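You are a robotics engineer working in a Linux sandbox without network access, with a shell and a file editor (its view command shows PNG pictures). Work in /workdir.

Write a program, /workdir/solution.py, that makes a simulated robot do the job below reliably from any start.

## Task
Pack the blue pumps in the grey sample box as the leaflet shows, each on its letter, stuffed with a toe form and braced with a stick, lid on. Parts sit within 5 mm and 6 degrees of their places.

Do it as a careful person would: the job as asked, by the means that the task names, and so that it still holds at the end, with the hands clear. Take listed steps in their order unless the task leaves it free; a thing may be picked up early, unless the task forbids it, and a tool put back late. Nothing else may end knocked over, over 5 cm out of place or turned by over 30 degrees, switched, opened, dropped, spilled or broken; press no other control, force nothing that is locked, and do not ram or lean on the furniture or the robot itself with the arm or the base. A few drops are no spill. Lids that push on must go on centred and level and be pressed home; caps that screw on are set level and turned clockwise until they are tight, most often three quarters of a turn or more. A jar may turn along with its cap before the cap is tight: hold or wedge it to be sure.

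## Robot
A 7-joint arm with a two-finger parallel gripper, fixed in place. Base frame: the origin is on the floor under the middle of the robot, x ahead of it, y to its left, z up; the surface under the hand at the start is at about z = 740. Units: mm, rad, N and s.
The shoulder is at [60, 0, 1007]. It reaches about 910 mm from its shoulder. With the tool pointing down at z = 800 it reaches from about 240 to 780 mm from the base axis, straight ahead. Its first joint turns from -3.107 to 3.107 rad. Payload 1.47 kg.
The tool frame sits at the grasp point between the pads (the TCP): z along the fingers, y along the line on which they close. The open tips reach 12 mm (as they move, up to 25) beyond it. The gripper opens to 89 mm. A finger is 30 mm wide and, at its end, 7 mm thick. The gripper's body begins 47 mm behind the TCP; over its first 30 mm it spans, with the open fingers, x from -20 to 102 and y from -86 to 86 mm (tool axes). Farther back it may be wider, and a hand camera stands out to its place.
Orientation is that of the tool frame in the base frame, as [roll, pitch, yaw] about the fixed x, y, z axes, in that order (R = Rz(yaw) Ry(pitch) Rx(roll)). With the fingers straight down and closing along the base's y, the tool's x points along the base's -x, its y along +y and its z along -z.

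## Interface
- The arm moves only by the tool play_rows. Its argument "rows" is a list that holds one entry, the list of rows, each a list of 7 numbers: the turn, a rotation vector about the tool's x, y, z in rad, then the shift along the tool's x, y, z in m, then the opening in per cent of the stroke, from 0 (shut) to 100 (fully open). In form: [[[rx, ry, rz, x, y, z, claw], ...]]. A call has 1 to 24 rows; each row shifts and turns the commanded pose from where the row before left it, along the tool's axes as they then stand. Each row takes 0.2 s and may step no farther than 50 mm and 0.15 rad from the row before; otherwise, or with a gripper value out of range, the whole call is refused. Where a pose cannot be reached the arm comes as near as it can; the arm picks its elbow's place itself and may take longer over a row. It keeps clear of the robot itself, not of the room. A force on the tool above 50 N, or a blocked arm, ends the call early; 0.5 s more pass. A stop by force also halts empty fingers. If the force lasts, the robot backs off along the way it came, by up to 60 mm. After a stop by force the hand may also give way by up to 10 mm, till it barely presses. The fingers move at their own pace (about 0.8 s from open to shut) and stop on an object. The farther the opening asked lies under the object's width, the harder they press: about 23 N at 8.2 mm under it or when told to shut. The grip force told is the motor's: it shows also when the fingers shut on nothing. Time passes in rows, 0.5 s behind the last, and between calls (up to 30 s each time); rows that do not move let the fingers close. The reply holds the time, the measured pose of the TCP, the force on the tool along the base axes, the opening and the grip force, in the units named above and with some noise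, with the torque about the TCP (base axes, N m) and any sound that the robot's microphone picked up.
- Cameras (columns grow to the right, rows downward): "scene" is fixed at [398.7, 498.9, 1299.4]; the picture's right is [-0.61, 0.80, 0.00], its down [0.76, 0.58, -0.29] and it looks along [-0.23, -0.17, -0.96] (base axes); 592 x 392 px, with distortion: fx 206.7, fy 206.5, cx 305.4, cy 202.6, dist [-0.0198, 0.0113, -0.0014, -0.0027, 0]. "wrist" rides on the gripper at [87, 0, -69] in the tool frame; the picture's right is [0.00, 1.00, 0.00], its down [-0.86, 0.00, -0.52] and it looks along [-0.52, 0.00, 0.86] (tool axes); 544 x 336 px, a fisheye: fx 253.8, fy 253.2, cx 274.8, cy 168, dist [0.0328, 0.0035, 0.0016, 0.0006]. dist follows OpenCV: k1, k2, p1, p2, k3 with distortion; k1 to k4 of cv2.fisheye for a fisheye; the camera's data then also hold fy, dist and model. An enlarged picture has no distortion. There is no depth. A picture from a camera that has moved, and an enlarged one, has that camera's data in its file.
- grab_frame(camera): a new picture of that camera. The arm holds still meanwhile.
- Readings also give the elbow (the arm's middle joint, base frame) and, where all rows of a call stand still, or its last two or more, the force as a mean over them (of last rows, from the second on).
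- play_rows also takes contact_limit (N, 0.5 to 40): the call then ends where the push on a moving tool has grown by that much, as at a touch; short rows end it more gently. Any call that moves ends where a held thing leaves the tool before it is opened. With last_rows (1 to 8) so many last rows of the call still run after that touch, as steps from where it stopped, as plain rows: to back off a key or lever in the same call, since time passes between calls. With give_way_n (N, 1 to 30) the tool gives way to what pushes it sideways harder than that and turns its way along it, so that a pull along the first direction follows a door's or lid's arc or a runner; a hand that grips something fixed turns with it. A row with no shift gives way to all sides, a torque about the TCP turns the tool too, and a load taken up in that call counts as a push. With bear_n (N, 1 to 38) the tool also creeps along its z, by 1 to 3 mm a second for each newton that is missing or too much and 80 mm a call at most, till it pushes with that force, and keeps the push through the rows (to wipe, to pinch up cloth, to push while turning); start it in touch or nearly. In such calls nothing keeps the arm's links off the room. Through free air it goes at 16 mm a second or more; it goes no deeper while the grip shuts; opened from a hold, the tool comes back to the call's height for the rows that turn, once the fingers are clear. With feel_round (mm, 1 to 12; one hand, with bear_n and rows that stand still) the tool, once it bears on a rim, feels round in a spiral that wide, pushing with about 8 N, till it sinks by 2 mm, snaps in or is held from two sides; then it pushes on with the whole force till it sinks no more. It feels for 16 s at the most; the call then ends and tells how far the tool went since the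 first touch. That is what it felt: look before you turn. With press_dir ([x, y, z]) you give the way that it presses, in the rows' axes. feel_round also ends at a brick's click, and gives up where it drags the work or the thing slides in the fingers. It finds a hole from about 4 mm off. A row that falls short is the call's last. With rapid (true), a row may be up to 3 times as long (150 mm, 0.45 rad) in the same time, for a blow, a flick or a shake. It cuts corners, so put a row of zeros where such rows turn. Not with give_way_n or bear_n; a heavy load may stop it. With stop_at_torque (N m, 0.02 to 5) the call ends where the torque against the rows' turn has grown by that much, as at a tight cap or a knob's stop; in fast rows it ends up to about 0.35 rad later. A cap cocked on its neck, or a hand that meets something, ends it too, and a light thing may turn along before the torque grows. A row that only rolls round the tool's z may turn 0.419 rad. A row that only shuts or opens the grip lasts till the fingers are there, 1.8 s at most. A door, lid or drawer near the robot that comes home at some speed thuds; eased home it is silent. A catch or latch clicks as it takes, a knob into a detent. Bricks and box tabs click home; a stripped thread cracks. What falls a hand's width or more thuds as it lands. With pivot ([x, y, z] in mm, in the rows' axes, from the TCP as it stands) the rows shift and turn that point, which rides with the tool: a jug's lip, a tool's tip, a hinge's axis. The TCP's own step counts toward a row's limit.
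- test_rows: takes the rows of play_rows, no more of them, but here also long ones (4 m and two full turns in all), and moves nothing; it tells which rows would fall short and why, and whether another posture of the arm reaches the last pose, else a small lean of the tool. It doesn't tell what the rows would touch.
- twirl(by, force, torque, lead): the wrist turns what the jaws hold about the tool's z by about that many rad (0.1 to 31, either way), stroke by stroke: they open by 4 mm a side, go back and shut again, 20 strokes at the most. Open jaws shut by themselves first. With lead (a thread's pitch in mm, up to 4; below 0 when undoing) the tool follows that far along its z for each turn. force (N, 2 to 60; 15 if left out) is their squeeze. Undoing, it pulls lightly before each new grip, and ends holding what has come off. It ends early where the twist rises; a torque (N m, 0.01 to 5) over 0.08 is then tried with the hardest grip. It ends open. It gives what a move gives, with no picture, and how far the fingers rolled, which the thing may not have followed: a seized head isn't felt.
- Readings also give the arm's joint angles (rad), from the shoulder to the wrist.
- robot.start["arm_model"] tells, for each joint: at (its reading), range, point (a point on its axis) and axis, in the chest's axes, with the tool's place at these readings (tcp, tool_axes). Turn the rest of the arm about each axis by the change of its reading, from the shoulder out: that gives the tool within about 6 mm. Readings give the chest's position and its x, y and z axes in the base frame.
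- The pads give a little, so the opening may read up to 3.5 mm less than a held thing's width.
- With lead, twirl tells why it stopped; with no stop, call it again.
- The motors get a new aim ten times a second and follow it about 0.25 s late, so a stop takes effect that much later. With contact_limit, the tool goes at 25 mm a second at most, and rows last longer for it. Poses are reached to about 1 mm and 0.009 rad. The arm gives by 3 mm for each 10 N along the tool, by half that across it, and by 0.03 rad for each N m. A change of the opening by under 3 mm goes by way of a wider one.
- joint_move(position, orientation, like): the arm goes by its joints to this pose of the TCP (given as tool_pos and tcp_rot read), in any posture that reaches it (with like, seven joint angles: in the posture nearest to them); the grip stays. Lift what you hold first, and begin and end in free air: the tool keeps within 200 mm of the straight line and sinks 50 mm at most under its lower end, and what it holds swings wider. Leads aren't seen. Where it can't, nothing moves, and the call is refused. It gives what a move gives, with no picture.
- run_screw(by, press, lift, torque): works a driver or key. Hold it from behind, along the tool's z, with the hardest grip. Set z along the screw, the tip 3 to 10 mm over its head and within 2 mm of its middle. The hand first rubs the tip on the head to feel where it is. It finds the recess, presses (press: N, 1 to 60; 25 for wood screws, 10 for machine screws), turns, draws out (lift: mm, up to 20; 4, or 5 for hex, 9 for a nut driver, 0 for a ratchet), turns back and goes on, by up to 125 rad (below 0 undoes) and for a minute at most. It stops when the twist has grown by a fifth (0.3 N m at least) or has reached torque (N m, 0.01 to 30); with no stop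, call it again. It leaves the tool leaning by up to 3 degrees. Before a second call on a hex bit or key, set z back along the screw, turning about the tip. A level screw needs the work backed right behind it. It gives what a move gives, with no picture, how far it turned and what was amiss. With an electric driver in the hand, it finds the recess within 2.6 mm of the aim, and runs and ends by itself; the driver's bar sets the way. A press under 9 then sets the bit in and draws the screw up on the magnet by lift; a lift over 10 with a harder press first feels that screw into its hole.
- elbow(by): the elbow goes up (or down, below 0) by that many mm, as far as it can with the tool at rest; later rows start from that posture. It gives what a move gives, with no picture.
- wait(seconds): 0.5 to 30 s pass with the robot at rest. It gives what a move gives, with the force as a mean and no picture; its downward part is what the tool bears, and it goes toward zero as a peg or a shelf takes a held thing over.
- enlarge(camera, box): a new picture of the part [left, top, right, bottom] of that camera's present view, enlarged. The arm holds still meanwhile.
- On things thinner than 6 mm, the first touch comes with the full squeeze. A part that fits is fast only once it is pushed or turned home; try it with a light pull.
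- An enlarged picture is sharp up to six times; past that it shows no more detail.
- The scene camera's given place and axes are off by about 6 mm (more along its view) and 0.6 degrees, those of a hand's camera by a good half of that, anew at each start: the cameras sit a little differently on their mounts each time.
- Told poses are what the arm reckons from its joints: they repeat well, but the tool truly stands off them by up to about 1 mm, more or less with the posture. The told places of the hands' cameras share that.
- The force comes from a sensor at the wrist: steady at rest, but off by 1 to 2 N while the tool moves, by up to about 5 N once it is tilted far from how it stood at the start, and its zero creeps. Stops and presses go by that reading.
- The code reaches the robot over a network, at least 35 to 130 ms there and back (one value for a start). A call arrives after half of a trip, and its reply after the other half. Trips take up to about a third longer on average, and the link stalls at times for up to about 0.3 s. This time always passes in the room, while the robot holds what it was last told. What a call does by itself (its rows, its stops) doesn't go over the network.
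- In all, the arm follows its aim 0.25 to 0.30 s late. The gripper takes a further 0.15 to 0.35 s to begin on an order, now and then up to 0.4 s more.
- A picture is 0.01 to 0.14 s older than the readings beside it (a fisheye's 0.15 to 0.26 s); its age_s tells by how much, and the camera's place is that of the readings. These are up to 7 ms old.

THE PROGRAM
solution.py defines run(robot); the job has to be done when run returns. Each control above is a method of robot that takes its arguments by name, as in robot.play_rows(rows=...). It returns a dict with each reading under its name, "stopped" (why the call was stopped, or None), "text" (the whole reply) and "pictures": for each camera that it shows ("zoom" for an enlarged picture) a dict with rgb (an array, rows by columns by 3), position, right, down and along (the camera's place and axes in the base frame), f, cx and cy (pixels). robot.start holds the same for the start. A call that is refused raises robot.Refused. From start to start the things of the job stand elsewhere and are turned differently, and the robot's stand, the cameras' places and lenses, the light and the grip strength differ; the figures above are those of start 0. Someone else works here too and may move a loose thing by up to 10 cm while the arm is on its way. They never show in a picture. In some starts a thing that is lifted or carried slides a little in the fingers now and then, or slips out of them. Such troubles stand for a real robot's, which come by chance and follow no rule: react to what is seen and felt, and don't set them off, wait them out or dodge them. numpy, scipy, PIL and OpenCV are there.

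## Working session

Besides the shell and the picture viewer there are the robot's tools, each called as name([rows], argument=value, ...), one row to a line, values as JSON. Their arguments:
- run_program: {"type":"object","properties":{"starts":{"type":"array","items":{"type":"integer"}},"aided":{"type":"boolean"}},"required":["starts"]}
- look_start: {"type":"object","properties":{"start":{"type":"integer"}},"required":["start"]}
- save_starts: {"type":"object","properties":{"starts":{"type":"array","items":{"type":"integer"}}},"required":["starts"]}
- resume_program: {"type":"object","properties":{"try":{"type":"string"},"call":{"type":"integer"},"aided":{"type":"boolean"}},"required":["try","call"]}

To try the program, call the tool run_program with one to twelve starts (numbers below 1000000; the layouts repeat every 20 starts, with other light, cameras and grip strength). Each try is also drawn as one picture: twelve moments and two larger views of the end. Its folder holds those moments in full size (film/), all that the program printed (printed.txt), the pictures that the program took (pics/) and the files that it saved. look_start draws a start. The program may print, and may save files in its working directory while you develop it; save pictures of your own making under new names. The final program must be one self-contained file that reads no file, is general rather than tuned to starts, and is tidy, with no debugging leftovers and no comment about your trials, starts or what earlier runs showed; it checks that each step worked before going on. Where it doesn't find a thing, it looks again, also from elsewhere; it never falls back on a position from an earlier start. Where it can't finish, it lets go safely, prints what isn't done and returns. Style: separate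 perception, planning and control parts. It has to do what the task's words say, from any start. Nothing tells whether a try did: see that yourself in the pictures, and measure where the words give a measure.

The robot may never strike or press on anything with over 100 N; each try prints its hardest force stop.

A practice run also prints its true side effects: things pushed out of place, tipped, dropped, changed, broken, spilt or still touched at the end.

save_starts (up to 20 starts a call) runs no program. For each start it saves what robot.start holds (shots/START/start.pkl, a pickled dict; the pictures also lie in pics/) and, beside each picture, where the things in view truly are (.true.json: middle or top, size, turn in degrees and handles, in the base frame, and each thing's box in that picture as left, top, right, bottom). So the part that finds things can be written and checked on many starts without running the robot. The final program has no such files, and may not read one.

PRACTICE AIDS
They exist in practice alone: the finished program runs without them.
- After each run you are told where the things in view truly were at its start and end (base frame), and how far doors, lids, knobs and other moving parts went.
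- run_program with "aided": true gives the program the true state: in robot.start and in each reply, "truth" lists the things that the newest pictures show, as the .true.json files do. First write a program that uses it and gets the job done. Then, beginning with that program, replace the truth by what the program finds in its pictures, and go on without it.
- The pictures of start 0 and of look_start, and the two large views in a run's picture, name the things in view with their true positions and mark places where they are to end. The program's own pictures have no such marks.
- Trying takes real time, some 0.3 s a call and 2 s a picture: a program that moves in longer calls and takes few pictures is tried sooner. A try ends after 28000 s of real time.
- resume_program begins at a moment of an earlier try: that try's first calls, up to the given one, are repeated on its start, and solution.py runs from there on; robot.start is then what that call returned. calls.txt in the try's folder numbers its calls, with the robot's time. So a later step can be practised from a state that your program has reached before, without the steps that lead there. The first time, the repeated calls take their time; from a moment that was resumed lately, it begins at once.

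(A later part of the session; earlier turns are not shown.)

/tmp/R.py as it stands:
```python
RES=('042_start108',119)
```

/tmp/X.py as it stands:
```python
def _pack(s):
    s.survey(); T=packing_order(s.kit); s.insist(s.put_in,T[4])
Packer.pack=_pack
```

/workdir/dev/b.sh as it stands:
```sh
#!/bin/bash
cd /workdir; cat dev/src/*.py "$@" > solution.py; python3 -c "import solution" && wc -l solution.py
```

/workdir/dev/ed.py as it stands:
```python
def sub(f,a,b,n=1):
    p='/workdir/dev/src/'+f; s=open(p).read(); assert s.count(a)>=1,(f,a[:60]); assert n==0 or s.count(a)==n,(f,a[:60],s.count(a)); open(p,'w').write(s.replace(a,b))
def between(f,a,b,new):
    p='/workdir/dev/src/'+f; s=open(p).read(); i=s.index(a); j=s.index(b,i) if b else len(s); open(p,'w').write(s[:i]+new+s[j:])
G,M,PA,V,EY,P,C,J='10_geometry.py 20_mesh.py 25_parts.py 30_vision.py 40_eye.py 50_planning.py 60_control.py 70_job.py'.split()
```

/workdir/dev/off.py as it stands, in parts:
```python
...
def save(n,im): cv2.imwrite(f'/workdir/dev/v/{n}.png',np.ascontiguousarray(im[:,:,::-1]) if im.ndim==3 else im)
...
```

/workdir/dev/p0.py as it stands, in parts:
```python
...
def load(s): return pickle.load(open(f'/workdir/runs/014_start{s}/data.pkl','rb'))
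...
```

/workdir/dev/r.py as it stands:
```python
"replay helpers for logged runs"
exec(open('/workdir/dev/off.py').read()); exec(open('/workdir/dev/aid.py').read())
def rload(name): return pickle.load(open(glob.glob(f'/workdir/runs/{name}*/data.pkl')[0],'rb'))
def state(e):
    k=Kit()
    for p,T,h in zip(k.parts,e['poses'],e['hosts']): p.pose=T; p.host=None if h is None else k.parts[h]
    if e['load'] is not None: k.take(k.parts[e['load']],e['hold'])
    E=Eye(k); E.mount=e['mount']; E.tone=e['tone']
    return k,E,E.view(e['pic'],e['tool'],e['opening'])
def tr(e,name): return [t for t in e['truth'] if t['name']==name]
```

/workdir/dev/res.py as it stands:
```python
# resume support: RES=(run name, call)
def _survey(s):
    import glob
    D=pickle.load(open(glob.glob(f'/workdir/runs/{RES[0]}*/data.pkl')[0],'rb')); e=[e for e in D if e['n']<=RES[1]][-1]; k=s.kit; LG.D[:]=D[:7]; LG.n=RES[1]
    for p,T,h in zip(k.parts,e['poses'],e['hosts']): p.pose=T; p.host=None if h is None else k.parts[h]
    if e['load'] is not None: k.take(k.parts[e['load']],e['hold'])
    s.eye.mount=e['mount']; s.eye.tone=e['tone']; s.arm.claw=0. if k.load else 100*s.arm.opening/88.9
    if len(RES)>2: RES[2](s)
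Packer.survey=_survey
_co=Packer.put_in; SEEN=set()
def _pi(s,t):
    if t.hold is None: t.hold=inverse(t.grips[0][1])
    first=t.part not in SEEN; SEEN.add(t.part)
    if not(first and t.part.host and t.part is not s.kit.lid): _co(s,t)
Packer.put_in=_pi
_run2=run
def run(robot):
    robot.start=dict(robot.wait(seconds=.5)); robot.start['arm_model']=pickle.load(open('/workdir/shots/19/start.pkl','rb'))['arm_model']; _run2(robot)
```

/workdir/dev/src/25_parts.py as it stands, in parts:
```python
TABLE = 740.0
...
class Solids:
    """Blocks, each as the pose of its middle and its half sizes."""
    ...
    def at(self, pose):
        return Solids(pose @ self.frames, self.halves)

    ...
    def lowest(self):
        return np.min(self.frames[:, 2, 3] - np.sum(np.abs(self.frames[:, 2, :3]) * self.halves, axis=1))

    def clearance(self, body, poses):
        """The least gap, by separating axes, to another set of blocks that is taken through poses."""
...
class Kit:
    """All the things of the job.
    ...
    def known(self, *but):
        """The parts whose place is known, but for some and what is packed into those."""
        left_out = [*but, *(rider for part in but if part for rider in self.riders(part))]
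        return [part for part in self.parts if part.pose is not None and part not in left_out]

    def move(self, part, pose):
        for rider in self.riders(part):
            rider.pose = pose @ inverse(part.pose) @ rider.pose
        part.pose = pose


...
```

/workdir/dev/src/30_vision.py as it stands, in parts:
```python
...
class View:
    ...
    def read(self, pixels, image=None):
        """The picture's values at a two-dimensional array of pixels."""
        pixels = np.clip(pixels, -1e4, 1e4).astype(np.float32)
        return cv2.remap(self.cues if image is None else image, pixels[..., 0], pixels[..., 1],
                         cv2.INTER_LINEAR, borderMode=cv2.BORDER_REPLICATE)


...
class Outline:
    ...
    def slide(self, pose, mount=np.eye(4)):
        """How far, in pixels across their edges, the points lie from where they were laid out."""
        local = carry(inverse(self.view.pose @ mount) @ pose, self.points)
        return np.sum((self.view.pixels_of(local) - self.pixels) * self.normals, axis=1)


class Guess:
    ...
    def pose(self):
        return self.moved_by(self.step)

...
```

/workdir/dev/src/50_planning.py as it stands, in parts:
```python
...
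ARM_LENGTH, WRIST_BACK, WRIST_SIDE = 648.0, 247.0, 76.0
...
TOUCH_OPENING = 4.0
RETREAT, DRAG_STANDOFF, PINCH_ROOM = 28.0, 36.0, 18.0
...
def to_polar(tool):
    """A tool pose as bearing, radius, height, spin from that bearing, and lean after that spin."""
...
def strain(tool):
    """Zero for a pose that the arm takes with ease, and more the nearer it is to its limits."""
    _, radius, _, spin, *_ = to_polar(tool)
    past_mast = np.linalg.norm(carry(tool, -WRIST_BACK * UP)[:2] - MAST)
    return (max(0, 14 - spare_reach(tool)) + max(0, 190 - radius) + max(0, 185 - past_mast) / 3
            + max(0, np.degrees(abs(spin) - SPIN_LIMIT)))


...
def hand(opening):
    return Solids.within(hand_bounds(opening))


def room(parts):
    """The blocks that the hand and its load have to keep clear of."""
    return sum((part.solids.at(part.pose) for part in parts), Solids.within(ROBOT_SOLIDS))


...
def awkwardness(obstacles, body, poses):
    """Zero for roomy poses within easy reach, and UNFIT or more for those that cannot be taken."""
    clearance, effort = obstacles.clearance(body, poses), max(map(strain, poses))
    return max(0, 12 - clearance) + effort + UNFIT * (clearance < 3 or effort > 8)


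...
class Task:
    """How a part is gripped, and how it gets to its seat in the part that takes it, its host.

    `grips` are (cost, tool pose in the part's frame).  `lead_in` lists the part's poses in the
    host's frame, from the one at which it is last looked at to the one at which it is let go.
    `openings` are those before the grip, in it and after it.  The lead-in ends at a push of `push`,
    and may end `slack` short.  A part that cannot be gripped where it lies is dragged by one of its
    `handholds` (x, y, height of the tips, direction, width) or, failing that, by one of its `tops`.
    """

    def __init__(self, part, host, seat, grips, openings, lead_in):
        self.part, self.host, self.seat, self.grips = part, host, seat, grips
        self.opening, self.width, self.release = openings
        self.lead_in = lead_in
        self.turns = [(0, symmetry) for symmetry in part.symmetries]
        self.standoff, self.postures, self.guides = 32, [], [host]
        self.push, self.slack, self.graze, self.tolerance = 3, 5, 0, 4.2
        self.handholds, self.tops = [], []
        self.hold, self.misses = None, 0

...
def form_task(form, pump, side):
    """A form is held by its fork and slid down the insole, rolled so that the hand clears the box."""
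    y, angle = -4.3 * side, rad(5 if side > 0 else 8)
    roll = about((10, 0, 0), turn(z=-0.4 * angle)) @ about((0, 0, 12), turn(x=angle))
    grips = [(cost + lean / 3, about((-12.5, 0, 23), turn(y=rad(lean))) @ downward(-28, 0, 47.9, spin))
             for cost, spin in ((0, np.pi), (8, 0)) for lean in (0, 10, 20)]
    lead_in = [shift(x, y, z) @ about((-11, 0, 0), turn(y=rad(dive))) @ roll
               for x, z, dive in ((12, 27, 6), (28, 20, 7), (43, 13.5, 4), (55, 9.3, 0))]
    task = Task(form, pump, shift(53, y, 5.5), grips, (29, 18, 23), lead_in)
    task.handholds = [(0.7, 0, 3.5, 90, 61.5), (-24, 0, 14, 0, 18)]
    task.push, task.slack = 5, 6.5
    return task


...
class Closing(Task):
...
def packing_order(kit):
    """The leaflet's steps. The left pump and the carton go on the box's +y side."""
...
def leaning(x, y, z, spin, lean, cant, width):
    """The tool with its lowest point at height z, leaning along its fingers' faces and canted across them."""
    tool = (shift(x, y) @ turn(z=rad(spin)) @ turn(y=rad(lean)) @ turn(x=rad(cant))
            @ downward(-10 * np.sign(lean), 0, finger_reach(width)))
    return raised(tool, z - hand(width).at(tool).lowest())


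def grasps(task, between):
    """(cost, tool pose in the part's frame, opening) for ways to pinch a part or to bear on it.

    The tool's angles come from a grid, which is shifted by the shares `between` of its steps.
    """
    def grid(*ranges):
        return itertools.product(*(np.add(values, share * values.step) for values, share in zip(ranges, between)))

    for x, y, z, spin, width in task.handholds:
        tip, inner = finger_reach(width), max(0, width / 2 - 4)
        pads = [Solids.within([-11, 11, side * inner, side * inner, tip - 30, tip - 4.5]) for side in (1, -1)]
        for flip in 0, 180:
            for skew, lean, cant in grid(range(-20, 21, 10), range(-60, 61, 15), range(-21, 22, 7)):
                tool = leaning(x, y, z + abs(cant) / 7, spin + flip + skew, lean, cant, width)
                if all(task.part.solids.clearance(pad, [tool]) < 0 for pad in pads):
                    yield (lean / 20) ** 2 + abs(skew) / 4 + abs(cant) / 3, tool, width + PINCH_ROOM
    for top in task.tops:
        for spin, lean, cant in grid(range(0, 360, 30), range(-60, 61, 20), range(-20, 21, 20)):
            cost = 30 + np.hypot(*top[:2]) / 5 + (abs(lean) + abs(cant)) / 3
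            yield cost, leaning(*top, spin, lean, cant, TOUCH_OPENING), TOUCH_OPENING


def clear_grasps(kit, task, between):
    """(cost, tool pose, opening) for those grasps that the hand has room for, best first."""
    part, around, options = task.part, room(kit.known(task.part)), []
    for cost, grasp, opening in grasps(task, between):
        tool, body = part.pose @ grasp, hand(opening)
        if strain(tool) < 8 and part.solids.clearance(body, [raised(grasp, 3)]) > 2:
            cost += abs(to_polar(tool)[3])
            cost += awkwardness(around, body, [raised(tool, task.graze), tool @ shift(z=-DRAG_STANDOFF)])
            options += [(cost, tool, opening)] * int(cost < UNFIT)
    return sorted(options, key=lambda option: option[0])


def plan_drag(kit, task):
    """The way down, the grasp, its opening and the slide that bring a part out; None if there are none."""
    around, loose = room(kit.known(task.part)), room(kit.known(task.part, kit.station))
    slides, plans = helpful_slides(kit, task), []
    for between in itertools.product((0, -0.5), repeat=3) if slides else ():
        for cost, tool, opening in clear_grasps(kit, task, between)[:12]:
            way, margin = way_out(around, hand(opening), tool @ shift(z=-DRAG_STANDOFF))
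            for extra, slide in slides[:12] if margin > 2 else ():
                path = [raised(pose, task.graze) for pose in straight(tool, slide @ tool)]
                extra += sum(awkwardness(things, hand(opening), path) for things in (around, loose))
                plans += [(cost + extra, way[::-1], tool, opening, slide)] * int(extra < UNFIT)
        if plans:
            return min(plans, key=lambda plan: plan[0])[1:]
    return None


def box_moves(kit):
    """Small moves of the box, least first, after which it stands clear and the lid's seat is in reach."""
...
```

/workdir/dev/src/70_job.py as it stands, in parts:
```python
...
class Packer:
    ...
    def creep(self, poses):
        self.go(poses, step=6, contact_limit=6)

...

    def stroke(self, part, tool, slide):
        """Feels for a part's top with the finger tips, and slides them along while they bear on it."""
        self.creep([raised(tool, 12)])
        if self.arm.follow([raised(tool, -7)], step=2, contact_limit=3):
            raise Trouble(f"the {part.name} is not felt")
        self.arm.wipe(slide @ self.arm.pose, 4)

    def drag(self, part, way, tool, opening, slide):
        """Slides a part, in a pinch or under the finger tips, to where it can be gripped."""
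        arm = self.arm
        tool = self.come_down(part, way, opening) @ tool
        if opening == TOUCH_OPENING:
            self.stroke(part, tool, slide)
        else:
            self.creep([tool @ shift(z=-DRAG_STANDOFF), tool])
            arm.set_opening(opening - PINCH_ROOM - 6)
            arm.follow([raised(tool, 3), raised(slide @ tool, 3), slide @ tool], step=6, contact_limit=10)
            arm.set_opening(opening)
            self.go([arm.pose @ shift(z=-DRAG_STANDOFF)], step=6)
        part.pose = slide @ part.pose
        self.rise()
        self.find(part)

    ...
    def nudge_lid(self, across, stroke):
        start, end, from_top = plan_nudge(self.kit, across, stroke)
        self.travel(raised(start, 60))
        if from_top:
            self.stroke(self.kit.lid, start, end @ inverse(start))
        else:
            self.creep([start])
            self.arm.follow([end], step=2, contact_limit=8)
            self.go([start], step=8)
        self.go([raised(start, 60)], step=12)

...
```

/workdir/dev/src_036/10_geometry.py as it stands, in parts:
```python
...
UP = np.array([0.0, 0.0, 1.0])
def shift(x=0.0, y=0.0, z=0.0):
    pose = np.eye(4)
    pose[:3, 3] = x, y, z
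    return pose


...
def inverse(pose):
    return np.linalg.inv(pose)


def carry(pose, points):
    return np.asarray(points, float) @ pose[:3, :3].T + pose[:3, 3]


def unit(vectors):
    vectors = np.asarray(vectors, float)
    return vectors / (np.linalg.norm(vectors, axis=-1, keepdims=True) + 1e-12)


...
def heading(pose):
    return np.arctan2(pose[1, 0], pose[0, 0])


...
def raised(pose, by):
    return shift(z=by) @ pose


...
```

```bash
cd /workdir && export OMP_NUM_THREADS=1 OPENBLAS_NUM_THREADS=1 && cat > /tmp/e.py <<'EOF'
exec(open('dev/ed.py').read())
sub(P,'grid(range(-20, 21, 10), range(-60, 61, 15), range(-21, 22, 7))','grid(range(-20, 21, 10), range(-75, 76, 15), range(-28, 29, 7))')
sub(P,'yield (lean / 20) ** 2 + abs(skew) / 4 + abs(cant) / 3, tool','yield (lean / 20) ** 2 + (lean / 60) ** 8 + abs(skew) / 4 + abs(cant) / 3, tool')
EOF
python3 /tmp/e.py; cat > /tmp/t.py <<'EOF'
exec(open('/workdir/dev/r.py').read()); import time
K=k=Kit()
for p,(T,h) in zip(k.parts,pickle.load(open('/tmp/k108.pkl','rb'))): p.pose=T; p.host=None if h is None else k.parts[h]
TS=packing_order(k); task=TS[4]; part=task.part
for b in itertools.product((0,-.5),repeat=3):
    t0=time.time(); o=clear_grasps(k,task,b); print(b,len(o),[(round(c),op,(inverse(k.station.pose)@t)[:3,2].round(1)) for c,t,op in o[:3]],round(time.time()-t0,1))
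way,tool,op,sl=plan_drag(k,task); print(op,(inverse(k.station.pose)@tool).round(2),k.station.pose[:3,:3].T@sl[:3,3])
EOF
python3 /tmp/t.py
```

```text
(0, 0, 0) 0 [] 0.6
(0, 0, -0.5) 0 [] 0.6
(0, -0.5, 0) 0 [] 0.7
(0, -0.5, -0.5) 0 [] 0.6
(-0.5, 0, 0) 0 [] 0.7
(-0.5, 0, -0.5) 0 [] 0.7
(-0.5, -0.5, 0) 0 [] 0.7
(-0.5, -0.5, -0.5) 0 [] 0.6Traceback (most recent call last):
  File "/tmp/t.py", line 7, in <module>
    way,tool,op,sl=plan_drag(k,task); print(op,(inverse(k.station.pose)@tool).round(2),k.station.pose[:3,:3].T@sl[:3,3])
    ^^^^^^^^^^^^^^
TypeError: cannot unpack non-iterable NoneType object
```

```bash
cd /workdir && export OMP_NUM_THREADS=1 OPENBLAS_NUM_THREADS=1 && cat > /tmp/e.py <<'EOF'
exec(open('dev/ed.py').read())
sub(P,'[(0.7, 0, 3.5, 90, 61.5), (-24, 0, 14, 0, 18)]','[(0.7, 0, 3.5, 90, 61.5), (-24, 0, 14, 0, 18), (1.5, 0, 3.5, 45, 57), (1.5, 0, 3.5, -45, 57)]')
EOF
python3 /tmp/e.py; python3 /tmp/t.py
```

```text
(0, 0, 0) 1 [(34, 75.0, array([ 0.7,  0.6, -0.3]))] 1.7
(0, 0, -0.5) 3 [(29, 75.0, array([ 0.7,  0.6, -0.3])), (32, 75.0, array([ 0.8,  0.6, -0.3])), (36, 75.0, array([ 0.7,  0.7, -0.3]))] 1.7
(0, -0.5, 0) 0 [] 1.8
(0, -0.5, -0.5) 0 [] 1.6
(-0.5, 0, 0) 3 [(30, 75.0, array([ 0.7,  0.6, -0.3])), (32, 75.0, array([ 0.7,  0.6, -0.3])), (36, 75.0, array([ 0.8,  0.6, -0.3]))] 1.7
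(-0.5, 0, -0.5) 0 [] 1.6
(-0.5, -0.5, 0) 0 [] 1.6
(-0.5, -0.5, -0.5) 0 [] 1.4
75.0 [[   0.2    0.7    0.7  333.8]
 [   0.1   -0.8    0.6 -163.1]
 [   1.    -0.    -0.3   26.1]
 [   0.     0.     0.     1. ]] [-79.7 -46.    0. ]
```

```bash
cd /workdir && dev/b.sh dev/log.py dev/res.py /tmp/R.py /tmp/X.py
```

```text
2285 solution.py
```

resume_program(try="042_start108", call=119, aided=true)

```text
start 108: the program ran to its end; ended at 324 s after 35 calls; force stops 0; side effects: none; picture: runs/044_start108/film.png
truly, at the start (base frame, mm): sample box middle [343.0, 404.0, 787.0], turned -40.0 degrees; sample box lid middle [108.0, 581.0, 756.0], turned 44.0 degrees; box divider middle [254.0, 263.0, 775.0], turned -43.0 degrees; left blue pump middle [558.0, 107.0, 781.0], turned -134.0 degrees; pulp toe form middle [545.0, 266.0, 755.0], turned -146.0 degrees; shoe stick middle [675.0, 263.0, 759.0], turned -149.0 degrees; right blue pump middle [490.0, 46.0, 781.0], turned -135.0 degrees; pulp toe form middle [639.0, 159.0, 755.0], turned -136.0 degrees; shoe stick middle [711.0, 285.0, 759.0], turned -149.0 degrees; drying sachet middle [697.0, 124.0, 748.0], turned -39.0 degrees; leaflet middle [510.0, 510.0, 963.0], turned -45.0 degrees; stick rest middle [692.0, 274.0, 750.0], turned -59.0 degrees
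truly, at the end (base frame, mm): sample box middle [343.0, 404.0, 787.0], turned -40.0 degrees; sample box lid middle [108.0, 581.0, 756.0], turned 44.0 degrees; box divider middle [325.0, 420.0, 777.0], turned 140.0 degrees; left blue pump middle [351.0, 450.0, 783.0], turned -130.0 degrees; pulp toe form middle [563.0, 351.0, 755.0], turned -136.0 degrees; shoe stick middle [675.0, 263.0, 759.0], turned -149.0 degrees; right blue pump middle [292.0, 381.0, 783.0], turned 50.0 degrees; pulp toe form middle [393.0, 416.0, 763.0], turned -128.0 degrees; shoe stick middle [711.0, 285.0, 759.0], turned -149.0 degrees; drying sachet middle [697.0, 124.0, 748.0], turned -39.0 degrees; stick rest middle [692.0, 274.0, 750.0], turned -59.0 degrees; leaflet middle [510.0, 510.0, 963.0], turned -45.0 degrees; flannel middle [742.0, -97.0, 757.0], its own corners [[656.0, -161.0, 742.0], [757.0, -135.0, 742.0], [834.0, -45.0, 741.0], [714.0, -35.0, 741.0]], 23% lying open
```

```bash
cd /workdir && cut -c1-150 runs/044*/log.txt | head -40
```

```text
[249|119] FETCH toe form
[256|124]   #7 locat toe form OK m0.62 n130 c0.93 (-0.8,0.4,0.5,0.3|t0/0) 
[256|124] PRINT Once more: the toe form is not where it was.
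[258|125] FETCH toe form
[258|125] DRAG toe form
[267|129]   #8 locat toe form OK m0.60 n102 c0.95 (-0.6,0.3,0.5,-0.0|t0/0) 
[274|132]   #9 still toe form OK m0.67 n158 c0.91 (-0.6,0.3,0.5,-0.0|t0/0) fit(-0.3,0.6,0.5,0.6|t0/0)
[276|133]   STOP row 6: the force on the tool changed by as much F [-0.1 -0.8  1.6] w 75.3
[276|133] PRINT Once more: stopped in row 6: the force on the tool changed by as much as was asked; the co
[278|134]   STOP row 4: the force on the tool changed by as much F [ 0.2 -0.5  1. ] w 75.3
[278|134] PRINT Once more: stopped in row 4: the force on the tool changed by as much as was asked; the co
[284|135] FETCH toe form
[284|135] DRAG toe form
[289|138]   #10 locat toe form OK m0.58 n100 c0.95 (-0.5,0.3,0.5,-0.3|t0/0) 
[297|141]   #11 still toe form OK m0.67 n154 c0.91 (-0.5,0.3,0.5,-0.3|t0/0) fit(-0.3,0.4,0.5,0.4|t0/0)
[298|142]   STOP row 5: the force on the tool changed by as much F [ 0.3 -1.2  1. ] w 75.3
[298|142] PRINT Once more: stopped in row 5: the force on the tool changed by as much as was asked; the co
[305|143] FETCH toe form
[305|143] DRAG toe form
[310|146]   #12 locat toe form OK m0.59 n103 c0.96 (-0.4,0.1,0.5,-0.4|t0/0) 
[318|149]   #13 still toe form OK m0.67 n157 c0.90 (-0.4,0.1,0.5,-0.4|t0/0) fit(-0.2,0.6,0.5,0.5|t0/0)
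[320|150]   STOP row 6: the force on the tool changed by as much F [-0.9 -0.3  2.1] w 75.3
[320|150] PRINT Once more: stopped in row 6: the force on the tool changed by as much as was asked; the co
[321|151]   STOP row 2: the force on the tool changed by as much F [ 0.  -1.9  2.1] w 75.3
[321|151] PRINT Once more: stopped in row 2: the force on the tool changed by as much as was asked; the co
[322|152]   STOP row 3: the force on the tool changed by as much F [ 1.6 -1.5  2.8] w 75.3
[322|152] PRINT Once more: stopped in row 3: the force on the tool changed by as much as was asked; the co
[322|152] PRINT Not done: the toe form is not packed. Still out of the box: lid, stick, stick, carton, sac
[322|152] GIVE_UP 
[324|153]   STOP row 3: the force on the tool changed by as much F [ 0.1 -0.6  0.7] w 75.3
[324|153] END cpu 11
```

```bash
cd /workdir && export OMP_NUM_THREADS=1 OPENBLAS_NUM_THREADS=1 && cat > /tmp/t.py <<'EOF'
exec(open('/workdir/dev/r.py').read())
D=rload('044_start108'); e=D[9]; k,E,v=state(e); S=inverse(k.station.pose)
print((S@e['tool']).round(2))
body=hand(75.)
for d in (0,10,20,30,36):
    t=e['tool']@shift(z=d)
    print(d,[(p.name,round(p.solids.at(p.pose).clearance(body,[t]),1)) for p in k.known() if p.solids.at(p.pose).clearance(body,[t])<25],[round(Solids(body.frames[i:i+1],body.halves[i:i+1]).at(t).lowest()-TABLE) for i in range(len(body.frames))])
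import glob
im=cv2.imread(sorted(glob.glob('/workdir/runs/044_start108/film/*'))[-3])[:,:,::-1]
save('a',grid([cv2.resize(e['pic']['rgb'],None,fx=1.3,fy=1.3),im],2))
EOF
python3 /tmp/t.py; ls runs/044_start108/film; sed -n 131,138p runs/044*/calls.txt
```

```text
[[   0.2    0.7    0.7  308.8]
 [   0.1   -0.8    0.6 -186.9]
 [   1.    -0.    -0.3   35.4]
 [   0.     0.     0.     1. ]]
0 [('table', np.float64(14.6)), ('stick rest', np.float64(17.4))] [15, 25, 28, 27, 27, 25, 26, 17, 28, 31, 30, 30, 29, 30, 26, 15, 26, 87]
10 [('table', np.float64(12.0)), ('box', np.float64(24.3)), ('stick rest', np.float64(12.7)), ('stick', np.float64(24.5)), ('toe form', np.float64(19.5))] [12, 23, 26, 25, 24, 23, 24, 15, 25, 28, 28, 27, 26, 28, 24, 12, 23, 84]
20 [('table', np.float64(9.5)), ('box', np.float64(18.5)), ('stick rest', np.float64(6.8)), ('stick', np.float64(19.5)), ('toe form', np.float64(12.7))] [10, 20, 23, 22, 22, 20, 21, 12, 23, 26, 25, 25, 24, 25, 21, 9, 21, 82]
30 [('table', np.float64(6.9)), ('box', np.float64(12.8)), ('stick rest', np.float64(6.6)), ('stick', np.float64(17.2)), ('toe form', np.float64(6.9))] [7, 17, 21, 20, 19, 18, 19, 10, 20, 23, 23, 22, 21, 22, 19, 7, 18, 79]
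36 [('table', np.float64(2.8)), ('box', np.float64(9.3)), ('stick rest', np.float64(5.0)), ('stick', np.float64(13.6)), ('toe form', np.float64(6.6))] [6, 16, 19, 18, 18, 16, 17, 8, 19, 22, 21, 21, 20, 21, 17, 5, 17, 77]
00_248s.png
01_248s.png
02_262s.png
03_262s.png
04_278s.png
05_278s.png
06_293s.png
07_293s.png
08_309s.png
09_309s.png
10_324s.png
11_324s.png
131 270.7 s play_rows
132 274.1 s play_rows
133 274.2 s grab_frame
134 276.2 s play_rows
135 277.7 s play_rows
136 284.1 s play_rows
137 288.1 s play_rows
138 289.1 s play_rows
```

View /workdir/dev/v/a.png

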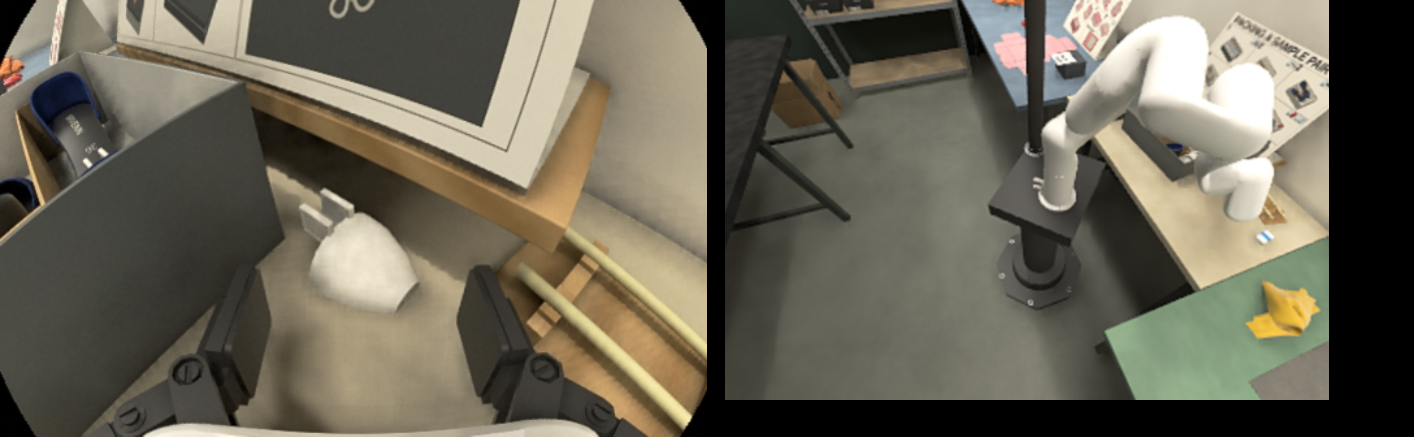

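```bash
cd /workdir && export OMP_NUM_THREADS=1 OPENBLAS_NUM_THREADS=1 && cat > /tmp/e.py <<'EOF'
exec(open('dev/ed.py').read())
sub(P,'grid(range(-20, 21, 10), range(-75, 76, 15), range(-28, 29, 7))','grid(range(-20, 21, 10), range(-60, 61, 15), range(-21, 22, 7))')
sub(P,' + (lean / 60) ** 8','')
sub(P,'''(1.5, 0, 3.5, -45, 57)]
''','''(1.5, 0, 3.5, -45, 57)]
    task.tops, task.overreach = [(0, 0, 24), (6, 0, 24)], 19
''')
sub(P,'''            yield cost, leaning(*top, spin, lean, cant, TOUCH_OPENING), TOUCH_OPENING
''','''            tool = leaning(*top, spin, lean, cant, TOUCH_OPENING)
            yield cost, shift(*task.overreach * tool[:2, 2]) @ tool, TOUCH_OPENING
''')
sub(P,'self.handholds, self.tops = [], []','self.handholds, self.tops, self.overreach = [], [], 0')
sub(P,'''or, failing that, by one of its `tops`.
''','''or, failing that, by one of its `tops`.
    On a rounded top the fingers have to `overreach`, so that they bear on the far slope.
''')
sub(P,'''for things in (around, loose))
''','''for things in (around, loose))
                extra += task.overreach * (1 + unit(slide[:3, 3]) @ tool[:3, 2])
''')
sub(J,'raised(tool, -7)]','raised(tool, -11)]')
EOF
python3 /tmp/e.py; python3 /tmp/t.py >/dev/null 2>&1; cat > /tmp/t.py <<'EOF'
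exec(open('/workdir/dev/r.py').read()); import time
K=k=Kit()
for p,(T,h) in zip(k.parts,pickle.load(open('/tmp/k108.pkl','rb'))): p.pose=T; p.host=None if h is None else k.parts[h]
TS=packing_order(k); task=TS[4]; part=task.part
for b in itertools.product((0,-.5),repeat=3):
    t0=time.time(); o=clear_grasps(k,task,b); print(b,len(o),[(round(c),op,(inverse(k.station.pose)@t)[:3,2].round(1)) for c,t,op in o[:3]],round(time.time()-t0,1))
way,tool,op,sl=plan_drag(k,task); print(op,(inverse(k.station.pose)@tool).round(2),k.station.pose[:3,:3].T@sl[:3,3])
EOF
python3 /tmp/t.py
```

```text
(0, 0, 0) 0 [] 1.5
(0, 0, -0.5) 0 [] 1.4
(0, -0.5, 0) 0 [] 2.0
(0, -0.5, -0.5) 0 [] 2.0
(-0.5, 0, 0) 0 [] 1.9
(-0.5, 0, -0.5) 0 [] 1.8
(-0.5, -0.5, 0) 0 [] 2.1
(-0.5, -0.5, -0.5) 0 [] 1.9Traceback (most recent call last):
  File "/tmp/t.py", line 7, in <module>
    way,tool,op,sl=plan_drag(k,task); print(op,(inverse(k.station.pose)@tool).round(2),k.station.pose[:3,:3].T@sl[:3,3])
    ^^^^^^^^^^^^^^
TypeError: cannot unpack non-iterable NoneType object
```

```bash
cd /workdir && export OMP_NUM_THREADS=1 OPENBLAS_NUM_THREADS=1 && cat > /tmp/t.py <<'EOF'
exec(open('/workdir/dev/r.py').read()); import time
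K=k=Kit()
for p,(T,h) in zip(k.parts,pickle.load(open('/tmp/k108.pkl','rb'))): p.pose=T; p.host=None if h is None else k.parts[h]
TS=packing_order(k); task=TS[4]; part=task.part; body=hand(4.); rng=np.random.default_rng(0); S=inverse(k.station.pose)
around=room(k.known(part))
for over in (19,13,8):
  for z in (24,19):
    o=[]
    for _ in range(5000):
        spin,lean,cant,x=rng.uniform(0,360),rng.uniform(-72,-30),rng.uniform(-50,50),rng.uniform(0,10)
        g=leaning(x,0,z,spin,lean,cant,4.); g=shift(*over*g[:2,2])@g; t=part.pose@g
        if strain(t)<8 and carry(t,-WRIST_BACK*UP)[2]>TABLE+125: o.append((around.clearance(body,[t,t@shift(z=-36)]),part.solids.clearance(body,[raised(g,27-z)]),spin,lean,cant,x,t))
    o.sort(key=lambda a:-min(a[0],a[1]+1)); print(over,z,[np.round(a[:6]).tolist() for a in o[:3]]); t=o[0][-1]
    print('    ',(S@t)[:3,2].round(1),[(p.name,round(p.solids.at(p.pose).clearance(body,[t]),1)) for p in k.known(part) if p.solids.at(p.pose).clearance(body,[t])<12],[round(around.clearance(Solids(body.frames[i:i+1],body.halves[i:i+1]),[t])) for i in range(len(body.frames))])
EOF
python3 /tmp/t.py
```

```text
19 24 [[2.0, 3.0, 91.0, -70.0, 16.0, 10.0], [2.0, 2.0, 85.0, -70.0, 22.0, 6.0], [2.0, 1.0, 92.0, -69.0, 26.0, 8.0]]
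     [ 0.9  0.3 -0.3] [('table', np.float64(2.1)), ('box', np.float64(8.8))] [2, 10, 6, 8, 11, 13, 16, 2, 10, 12, 16, 19, 16, 9, 12, 10, 36, 32]
19 19 [[6.0, 3.0, 103.0, -69.0, 6.0, 6.0], [4.0, 3.0, 95.0, -65.0, 18.0, 9.0], [3.0, 3.0, 93.0, -66.0, 10.0, 9.0]]
     [ 0.9  0.3 -0.3] [('table', np.float64(6.0)), ('box', np.float64(5.8))] [6, 13, 9, 6, 9, 11, 13, 7, 15, 12, 15, 20, 13, 6, 9, 8, 37, 30]
13 24 [[2.0, 3.0, 111.0, -68.0, 8.0, 7.0], [2.0, 2.0, 80.0, -66.0, 27.0, 4.0], [2.0, 3.0, 132.0, -69.0, -13.0, 8.0]]
     [ 0.8  0.4 -0.4] [('table', np.float64(2.1))] [2, 9, 5, 5, 6, 5, 6, 4, 12, 15, 19, 19, 23, 17, 11, 26, 40, 29]
13 19 [[5.0, 3.0, 92.0, -65.0, 11.0, 10.0], [7.0, 3.0, 95.0, -66.0, 17.0, 10.0], [7.0, 3.0, 100.0, -68.0, 12.0, 9.0]]
     [ 0.9  0.2 -0.4] [('table', np.float64(6.4)), ('box', np.float64(4.7))] [6, 14, 10, 13, 16, 18, 18, 6, 14, 15, 18, 21, 14, 6, 9, 5, 26, 34]
8 24 [[5.0, 3.0, 88.0, -69.0, 23.0, 10.0], [5.0, 3.0, 91.0, -68.0, 22.0, 7.0], [4.0, 3.0, 132.0, -71.0, -9.0, 10.0]]
     [ 0.9  0.3 -0.3] [('table', np.float64(5.0))] [5, 13, 14, 15, 17, 19, 20, 5, 13, 21, 24, 24, 23, 16, 20, 20, 40, 38]
8 19 [[6.0, 4.0, 85.0, -65.0, 36.0, 8.0], [6.0, 3.0, 168.0, -63.0, -39.0, 5.0], [4.0, 3.0, 103.0, -62.0, 16.0, 9.0]]
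     [ 0.8  0.5 -0.3] [('table', np.float64(6.5))] [8, 16, 12, 10, 9, 6, 8, 7, 15, 17, 20, 24, 22, 26, 8, 19, 39, 24]
```

```bash
cd /workdir && export OMP_NUM_THREADS=1 OPENBLAS_NUM_THREADS=1 && cat > /tmp/e.py <<'EOF'
exec(open('dev/ed.py').read())
sub(P,'[(0, 0, 24), (6, 0, 24)], 19','[(4, 0, 20), (9, 0, 19)], 14')
sub(P,'range(-60, 61, 20), range(-20, 21, 20))','range(-60, 61, 12), range(-20, 21, 20))')
sub(P,'''        tool, body = part.pose @ grasp, hand(opening)
        if strain(tool) < 8 and part.solids.clearance(body, [raised(grasp, 3)]) > 2:''','''        tool, body, lift = part.pose @ grasp, hand(opening), 8 if opening == TOUCH_OPENING else 3
        if strain(tool) < 8 and part.solids.clearance(body, [raised(grasp, lift)]) > 2:''')
EOF
python3 /tmp/e.py; cat > /tmp/t.py <<'EOF'
exec(open('/workdir/dev/r.py').read()); import time
K=k=Kit()
for p,(T,h) in zip(k.parts,pickle.load(open('/tmp/k108.pkl','rb'))): p.pose=T; p.host=None if h is None else k.parts[h]
TS=packing_order(k); task=TS[4]; part=task.part
for b in itertools.product((0,-.5),repeat=3):
    t0=time.time(); o=clear_grasps(k,task,b); print(b,len(o),[(round(c),op,(inverse(k.station.pose)@t)[:3,2].round(1)) for c,t,op in o[:3]],round(time.time()-t0,1))
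way,tool,op,sl=plan_drag(k,task); print(op,(inverse(k.station.pose)@tool).round(2),k.station.pose[:3,:3].T@sl[:3,3])
EOF
python3 /tmp/t.py && dev/b.sh dev/log.py dev/res.py /tmp/R.py /tmp/X.py
```

```text
(0, 0, 0) 1 [(67, 4.0, array([ 0.8,  0.3, -0.5]))] 2.0
(0, 0, -0.5) 0 [] 1.9
(0, -0.5, 0) 1 [(66, 4.0, array([ 0.9,  0.3, -0.4]))] 2.2
(0, -0.5, -0.5) 2 [(64, 4.0, array([ 0.9,  0.3, -0.4])), (72, 4.0, array([ 0.8,  0.4, -0.4]))] 2.1
(-0.5, 0, 0) 1 [(61, 4.0, array([ 0.8,  0.2, -0.5]))] 2.0
(-0.5, 0, -0.5) 0 [] 2.0
(-0.5, -0.5, 0) 2 [(62, 4.0, array([ 0.9,  0.2, -0.4])), (68, 4.0, array([ 0.9,  0.4, -0.4]))] 2.2
(-0.5, -0.5, -0.5) 1 [(65, 4.0, array([ 0.8,  0.4, -0.4]))] 2.1
4.0 [[   0.5    0.3    0.8  343.4]
 [  -0.    -0.9    0.3 -161.8]
 [   0.9   -0.2   -0.5   45.5]
 [   0.     0.     0.     1. ]] [-90.1 -52.    0. ]
2289 solution.py
```

resume_program(try="042_start108", call=119, aided=true)

```text
start 108: the program ran to its end; ended at 376 s after 50 calls; force stops 0; side effects: none; picture: runs/045_start108/film.png
truly, at the start (base frame, mm): sample box middle [343.0, 404.0, 787.0], turned -40.0 degrees; sample box lid middle [108.0, 581.0, 756.0], turned 44.0 degrees; box divider middle [254.0, 263.0, 775.0], turned -43.0 degrees; left blue pump middle [558.0, 107.0, 781.0], turned -134.0 degrees; pulp toe form middle [545.0, 266.0, 755.0], turned -146.0 degrees; shoe stick middle [675.0, 263.0, 759.0], turned -149.0 degrees; right blue pump middle [490.0, 46.0, 781.0], turned -135.0 degrees; pulp toe form middle [639.0, 159.0, 755.0], turned -136.0 degrees; shoe stick middle [711.0, 285.0, 759.0], turned -149.0 degrees; drying sachet middle [697.0, 124.0, 748.0], turned -39.0 degrees; leaflet middle [510.0, 510.0, 963.0], turned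 -45.0 degrees; stick rest middle [692.0, 274.0, 750.0], turned -59.0 degrees
truly, at the end (base frame, mm): sample box middle [343.0, 404.0, 787.0], turned -40.0 degrees; sample box lid middle [108.0, 581.0, 756.0], turned 44.0 degrees; box divider middle [325.0, 420.0, 777.0], turned 140.0 degrees; left blue pump middle [351.0, 450.0, 783.0], turned -130.0 degrees; pulp toe form middle [563.0, 351.0, 755.0], turned -136.0 degrees; shoe stick middle [675.0, 263.0, 759.0], turned -149.0 degrees; right blue pump middle [292.0, 381.0, 783.0], turned 50.0 degrees; pulp toe form middle [393.0, 416.0, 763.0], turned -128.0 degrees; shoe stick middle [711.0, 285.0, 759.0], turned -149.0 degrees; drying sachet middle [697.0, 124.0, 748.0], turned -39.0 degrees; leaflet middle [510.0, 510.0, 963.0], turned -45.0 degrees; stick rest middle [692.0, 274.0, 750.0], turned -59.0 degrees
```

```bash
cd /workdir && cut -c1-150 runs/045*/log.txt | head -40
```

```text
[249|119] FETCH toe form
[256|124]   #7 locat toe form OK m0.62 n130 c0.93 (-0.8,0.4,0.5,0.3|t0/0) 
[256|124] PRINT Once more: the toe form is not where it was.
[258|125] FETCH toe form
[258|125] DRAG toe form
[266|129]   #8 locat toe form OK m0.69 n55 c0.85 (-0.8,0.0,0.5,-0.7|t0/0) 
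[272|131]   #9 still toe form OK m0.71 n108 c0.88 (-0.8,0.0,0.5,-0.7|t0/0) fit(-0.2,-0.3,0.5,-1.0|t0/0)
[275|132]   STOP row 7: the force on the tool changed by as much F [ 0.3  0.  -1.7] w 3.9
[275|132] PRINT Once more: stopped in row 7: the force on the tool changed by as much as was asked; the co
[280|133] FETCH toe form
[280|133] DRAG toe form
[286|136]   #10 locat toe form OK m0.69 n55 c0.87 (-0.7,-0.2,0.5,-1.3|t0/0) 
[292|138]   #11 still toe form OK m0.72 n110 c0.88 (-0.7,-0.2,0.5,-1.3|t0/0) fit(-0.3,0.0,0.5,-1.0|t0/0)
[294|139]   STOP row 7: the force on the tool changed by as much F [ 0.2 -0.2 -1.4] w 3.9
[294|139] PRINT Once more: stopped in row 7: the force on the tool changed by as much as was asked; the co
[300|140] FETCH toe form
[300|140] DRAG toe form
[305|143]   #12 locat toe form OK m0.68 n57 c0.88 (-0.7,-0.2,0.5,-1.3|t0/0) 
[311|145]   #13 still toe form OK m0.73 n112 c0.90 (-0.7,-0.2,0.5,-1.3|t0/0) fit(-0.4,-0.3,0.5,-1.0|t0/0)
[313|146]   STOP row 7: the force on the tool changed by as much F [-0.6 -0.5 -0.7] w 3.9
[313|146] PRINT Once more: stopped in row 7: the force on the tool changed by as much as was asked; the co
[319|147] FETCH toe form
[319|147] DRAG toe form
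[324|150]   #14 locat toe form OK m0.72 n59 c0.85 (-0.6,-0.3,0.5,-1.2|t0/0) 
[330|152]   #15 still toe form OK m0.72 n109 c0.88 (-0.6,-0.3,0.5,-1.2|t0/0) fit(-0.2,-0.0,0.5,-0.9|t0/0)
[332|153]   STOP row 7: the force on the tool changed by as much F [ 0.   0.1 -0.8] w 3.9
[332|153] PRINT Once more: stopped in row 7: the force on the tool changed by as much as was asked; the co
[338|154] FETCH toe form
[338|154] DRAG toe form
[343|157]   #16 locat toe form OK m0.72 n53 c0.89 (-0.8,-0.2,0.5,-1.3|t0/0) 
[349|159]   #17 still toe form OK m0.74 n107 c0.91 (-0.8,-0.2,0.5,-1.3|t0/0) fit(-0.4,0.0,0.5,-0.8|t0/0)
[352|160]   STOP row 7: the force on the tool changed by as much F [ 0.4 -0.7 -0.9] w 3.9
[352|160] PRINT Once more: stopped in row 7: the force on the tool changed by as much as was asked; the co
[357|161] FETCH toe form
[357|161] DRAG toe form
[362|164]   #18 locat toe form OK m0.74 n59 c0.83 (-0.8,-0.0,0.5,-1.2|t0/0) 
[368|166]   #19 still toe form OK m0.72 n109 c0.88 (-0.8,-0.0,0.5,-1.2|t0/0) fit(-0.4,-0.1,0.5,-0.9|t0/0)
[371|167]   STOP row 7: the force on the tool changed by as much F [ 0.3 -0.3 -0.5] w 3.9
[371|167] PRINT Once more: stopped in row 7: the force on the tool changed by as much as was asked; the co
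[371|167] PRINT Not done: the toe form is not packed. Still out of the box: lid, stick, stick, carton, sac
```

```bash
cd /workdir && export OMP_NUM_THREADS=1 OPENBLAS_NUM_THREADS=1 && cat > /tmp/e.py <<'EOF'
exec(open('dev/ed.py').read())
sub(P,'''        tool, body, lift = part.pose @ grasp, hand(opening), 8 if opening == TOUCH_OPENING else 3
        if strain(tool) < 8 and part.solids.clearance(body, [raised(grasp, lift)]) > 2:
            cost += abs(to_polar(tool)[3])
            cost += awkwardness(around, body, [raised(tool, task.graze), tool @ shift(z=-DRAG_STANDOFF)])
''','''        tool, body, hover = part.pose @ grasp, hand(opening), 5 * (opening == TOUCH_OPENING)
        if strain(tool) < 8 and part.solids.clearance(body, [raised(grasp, hover + 3)]) > 2:
            way_in = [tool @ shift(z=-DRAG_STANDOFF), raised(tool, task.graze + hover)]
            cost += abs(to_polar(tool)[3]) + awkwardness(around, body, way_in)
''')
sub(P,'range(-60, 61, 12), range(-20, 21, 20))','range(-63, 64, 9), range(-20, 21, 20))')
sub(J,'''    def stroke(self, part, tool, slide):
        """Feels for a part's top with the finger tips, and slides them along while they bear on it."""
        self.creep([raised(tool, 12)])
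''','''    def stroke(self, part, tool, slide, hover):
        """Feels for a part's top with the finger tips, and slides them along while they bear on it."""
        self.creep([raised(tool, hover)])
''')
sub(J,'self.stroke(part, tool, slide)','self.stroke(part, tool, slide, 6)')
sub(J,'self.stroke(self.kit.lid, start, end @ inverse(start))','self.stroke(self.kit.lid, start, end @ inverse(start), 12)')
EOF
python3 /tmp/e.py; python3 /tmp/t.py && dev/b.sh dev/log.py dev/res.py /tmp/R.py /tmp/X.py
```

```text
(0, 0, 0) 0 [] 2.2
(0, 0, -0.5) 0 [] 2.0
(0, -0.5, 0) 0 [] 2.2
(0, -0.5, -0.5) 0 [] 2.1
(-0.5, 0, 0) 0 [] 2.0
(-0.5, 0, -0.5) 0 [] 2.0
(-0.5, -0.5, 0) 0 [] 2.3
(-0.5, -0.5, -0.5) 0 [] 2.2Traceback (most recent call last):
  File "/tmp/t.py", line 7, in <module>
    way,tool,op,sl=plan_drag(k,task); print(op,(inverse(k.station.pose)@tool).round(2),k.station.pose[:3,:3].T@sl[:3,3])
    ^^^^^^^^^^^^^^
TypeError: cannot unpack non-iterable NoneType object
```

```bash
cd /workdir && export OMP_NUM_THREADS=1 OPENBLAS_NUM_THREADS=1 && cat > /tmp/t.py <<'EOF'
exec(open('/workdir/dev/r.py').read()); import time
K=k=Kit()
for p,(T,h) in zip(k.parts,pickle.load(open('/tmp/k108.pkl','rb'))): p.pose=T; p.host=None if h is None else k.parts[h]
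TS=packing_order(k); task=TS[4]; b=k.box.pose
for mv in list(box_moves(k)):
    k.move(k.box,mv@b); o=clear_grasps(k,task,(0,0,0)); print((K.station.pose[:3,:3].T@(K.box.pose-b)[:3,3]).round(),round(np.degrees(heading(mv))),len(o),[(round(c),op,(inverse(k.station.pose)@t)[:3,2].round(1)) for c,t,op in o[:3]]); k.move(k.box,b)
EOF
python3 /tmp/t.py
```

```text
[-15.  -0.   0.] 5 0 []
[-30.  -0.   0.] 0 0 []
[-42.  -0.   0.] 0 0 []
[-30. -30.   0.] 0 0 []
[-30.   0.   0.] 5 0 []
[-42.  -0.   0.] 5 0 []
[-30. -30.   0.] 5 0 []
[-30.   0.   0.] 10 0 []
[-42.  -0.   0.] 10 0 []
[-30. -30.   0.] 10 0 []
[-42.  -0.   0.] 15 0 []
```

```bash
cd /workdir && export OMP_NUM_THREADS=1 OPENBLAS_NUM_THREADS=1 && cat > /tmp/e.py <<'EOF'
exec(open('dev/ed.py').read())
sub(P,'hand(opening), 5 * (opening == TOUCH_OPENING)','hand(opening), 2 * (opening == TOUCH_OPENING)')
sub(P,'raised(grasp, hover + 3)','raised(grasp, 3 + 2.5 * hover)')
sub(J,'self.stroke(part, tool, slide, 6)','self.stroke(part, tool, slide, 5)')
EOF
python3 /tmp/e.py; cat > /tmp/t.py <<'EOF'
exec(open('/workdir/dev/r.py').read()); import time
K=k=Kit()
for p,(T,h) in zip(k.parts,pickle.load(open('/tmp/k108.pkl','rb'))): p.pose=T; p.host=None if h is None else k.parts[h]
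TS=packing_order(k); task=TS[4]; part=task.part
for b in itertools.product((0,-.5),repeat=3):
    t0=time.time(); o=clear_grasps(k,task,b); print(b,len(o),[(round(c),op,(inverse(k.station.pose)@t)[:3,2].round(1)) for c,t,op in o[:3]],round(time.time()-t0,1))
way,tool,op,sl=plan_drag(k,task); print(op,(inverse(k.station.pose)@tool).round(2),k.station.pose[:3,:3].T@sl[:3,3])
EOF
python3 /tmp/t.py && dev/b.sh dev/log.py dev/res.py /tmp/R.py /tmp/X.py
```

```text
(0, 0, 0) 1 [(69, 4.0, array([ 0.8,  0.3, -0.4]))] 2.3
(0, 0, -0.5) 0 [] 2.1
(0, -0.5, 0) 2 [(64, 4.0, array([ 0.8,  0.5, -0.4])), (68, 4.0, array([ 0.9,  0.3, -0.4]))] 2.5
(0, -0.5, -0.5) 2 [(66, 4.0, array([ 0.9,  0.3, -0.4])), (73, 4.0, array([ 0.8,  0.4, -0.3]))] 2.3
(-0.5, 0, 0) 1 [(62, 4.0, array([ 0.9,  0.2, -0.5]))] 2.3
(-0.5, 0, -0.5) 0 [] 2.3
(-0.5, -0.5, 0) 2 [(62, 4.0, array([ 0.9,  0.2, -0.4])), (70, 4.0, array([ 0.9,  0.4, -0.4]))] 2.6
(-0.5, -0.5, -0.5) 1 [(66, 4.0, array([ 0.8,  0.4, -0.4]))] 2.3
4.0 [[   0.5    0.3    0.8  342.7]
 [  -0.    -0.9    0.3 -161.8]
 [   0.9   -0.2   -0.4   44.7]
 [   0.     0.     0.     1. ]] [-90.1 -52.    0. ]
2289 solution.py
```

resume_program(try="042_start108", call=119, aided=true)

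```text
start 108: the program ran to its end; ended at 1112 s after 358 calls; force stops 0; side effects: none; picture: runs/046_start108/film.png
truly, at the start (base frame, mm): sample box middle [343.0, 404.0, 787.0], turned -40.0 degrees; sample box lid middle [108.0, 581.0, 756.0], turned 44.0 degrees; box divider middle [254.0, 263.0, 775.0], turned -43.0 degrees; left blue pump middle [558.0, 107.0, 781.0], turned -134.0 degrees; pulp toe form middle [545.0, 266.0, 755.0], turned -146.0 degrees; shoe stick middle [675.0, 263.0, 759.0], turned -149.0 degrees; right blue pump middle [490.0, 46.0, 781.0], turned -135.0 degrees; pulp toe form middle [639.0, 159.0, 755.0], turned -136.0 degrees; shoe stick middle [711.0, 285.0, 759.0], turned -149.0 degrees; drying sachet middle [697.0, 124.0, 748.0], turned -39.0 degrees; leaflet middle [510.0, 510.0, 963.0], turned -45.0 degrees; stick rest middle [692.0, 274.0, 750.0], turned -59.0 degrees
truly, at the end (base frame, mm): sample box middle [343.0, 404.0, 787.0], turned -40.0 degrees; sample box lid middle [108.0, 581.0, 756.0], turned 44.0 degrees; box divider middle [325.0, 420.0, 777.0], turned 140.0 degrees; left blue pump middle [351.0, 450.0, 783.0], turned -130.0 degrees; pulp toe form middle [597.0, 283.0, 755.0], turned 178.0 degrees; shoe stick middle [675.0, 263.0, 759.0], turned -149.0 degrees; right blue pump middle [292.0, 381.0, 783.0], turned 50.0 degrees; pulp toe form middle [393.0, 416.0, 763.0], turned -128.0 degrees; shoe stick middle [711.0, 285.0, 759.0], turned -149.0 degrees; drying sachet middle [697.0, 124.0, 748.0], turned -39.0 degrees; leaflet middle [510.0, 510.0, 963.0], turned -45.0 degrees; stick rest middle [692.0, 274.0, 750.0], turned -59.0 degrees; flannel middle [742.0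, -97.0, 757.0], its own corners [[656.0, -161.0, 742.0], [757.0, -135.0, 742.0], [834.0, -45.0, 741.0], [714.0, -35.0, 741.0]], 23% lying open
```

```bash
cd /workdir && cut -c1-130 runs/046*/log.txt | head -24
```

```text
[249|119] FETCH toe form
[256|124]   #7 locat toe form OK m0.64 n129 c0.92 (-0.9,0.3,0.5,0.4|t0/0) 
[256|124] PRINT Once more: the toe form is not where it was.
[258|125] FETCH toe form
[258|125] DRAG toe form
[267|129]   #8 locat toe form OK m0.67 n39 c0.83 (-0.8,0.0,0.5,-1.0|t0/0) 
[273|131]   #9 still toe form OK m0.71 n105 c0.93 (-0.8,0.0,0.5,-1.0|t0/0) fit(-0.2,-0.3,0.5,-0.9|t0/0)
[277|133]   STOP row 7: the force on the tool changed by as much F [ 0.5 -0.6  0.4] w 3.9
[294|139]   q [-14 -21  40 137  28  30 -21] r 492
[294|140]   #10 locat toe form OK m0.63 n71 c0.72 (-1.0,0.5,0.5,0.5|t0/0) 
[294|140] DRAG toe form
[304|144]   #11 locat toe form OK m0.61 n108 c0.89 (-0.9,0.8,0.5,0.5|t0/0) 
[311|146]   #12 still toe form OK m0.63 n162 c0.77 (-0.9,0.8,0.5,0.5|t0/0) fit(-0.4,-0.1,0.5,-1.1|t0/0)
[334|156]   #13 locat toe form OK m0.55 n69 c0.85 (-1.1,1.6,0.5,1.1|t0/0) 
[334|156] DRAG toe form
[343|159]   #14 locat toe form OK m0.63 n111 c0.90 (-0.8,1.1,0.5,0.6|t0/0) 
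[348|161]   #15 still toe form OK m0.65 n165 c0.80 (-0.8,1.1,0.5,0.6|t0/0) fit(-0.6,0.7,0.5,0.0|t0/0)
[371|171]   #16 locat toe form OK m0.56 n67 c0.87 (-1.3,1.0,0.5,1.1|t0/0) 
[371|171] DRAG toe form
[380|174]   #17 locat toe form OK m0.61 n111 c0.89 (-0.9,0.9,0.5,0.7|t0/0) 
[385|176]   #18 still toe form OK m0.62 n165 c0.89 (-0.9,0.9,0.5,0.7|t0/0) fit(-0.6,0.1,0.5,-0.9|t0/0)
[407|185]   #19 locat toe form OK m0.54 n69 c0.89 (-1.3,1.0,0.5,1.8|t0/0) 
[407|185] PRINT Once more: the toe form does not slide.
[407|185] FETCH toe form
```

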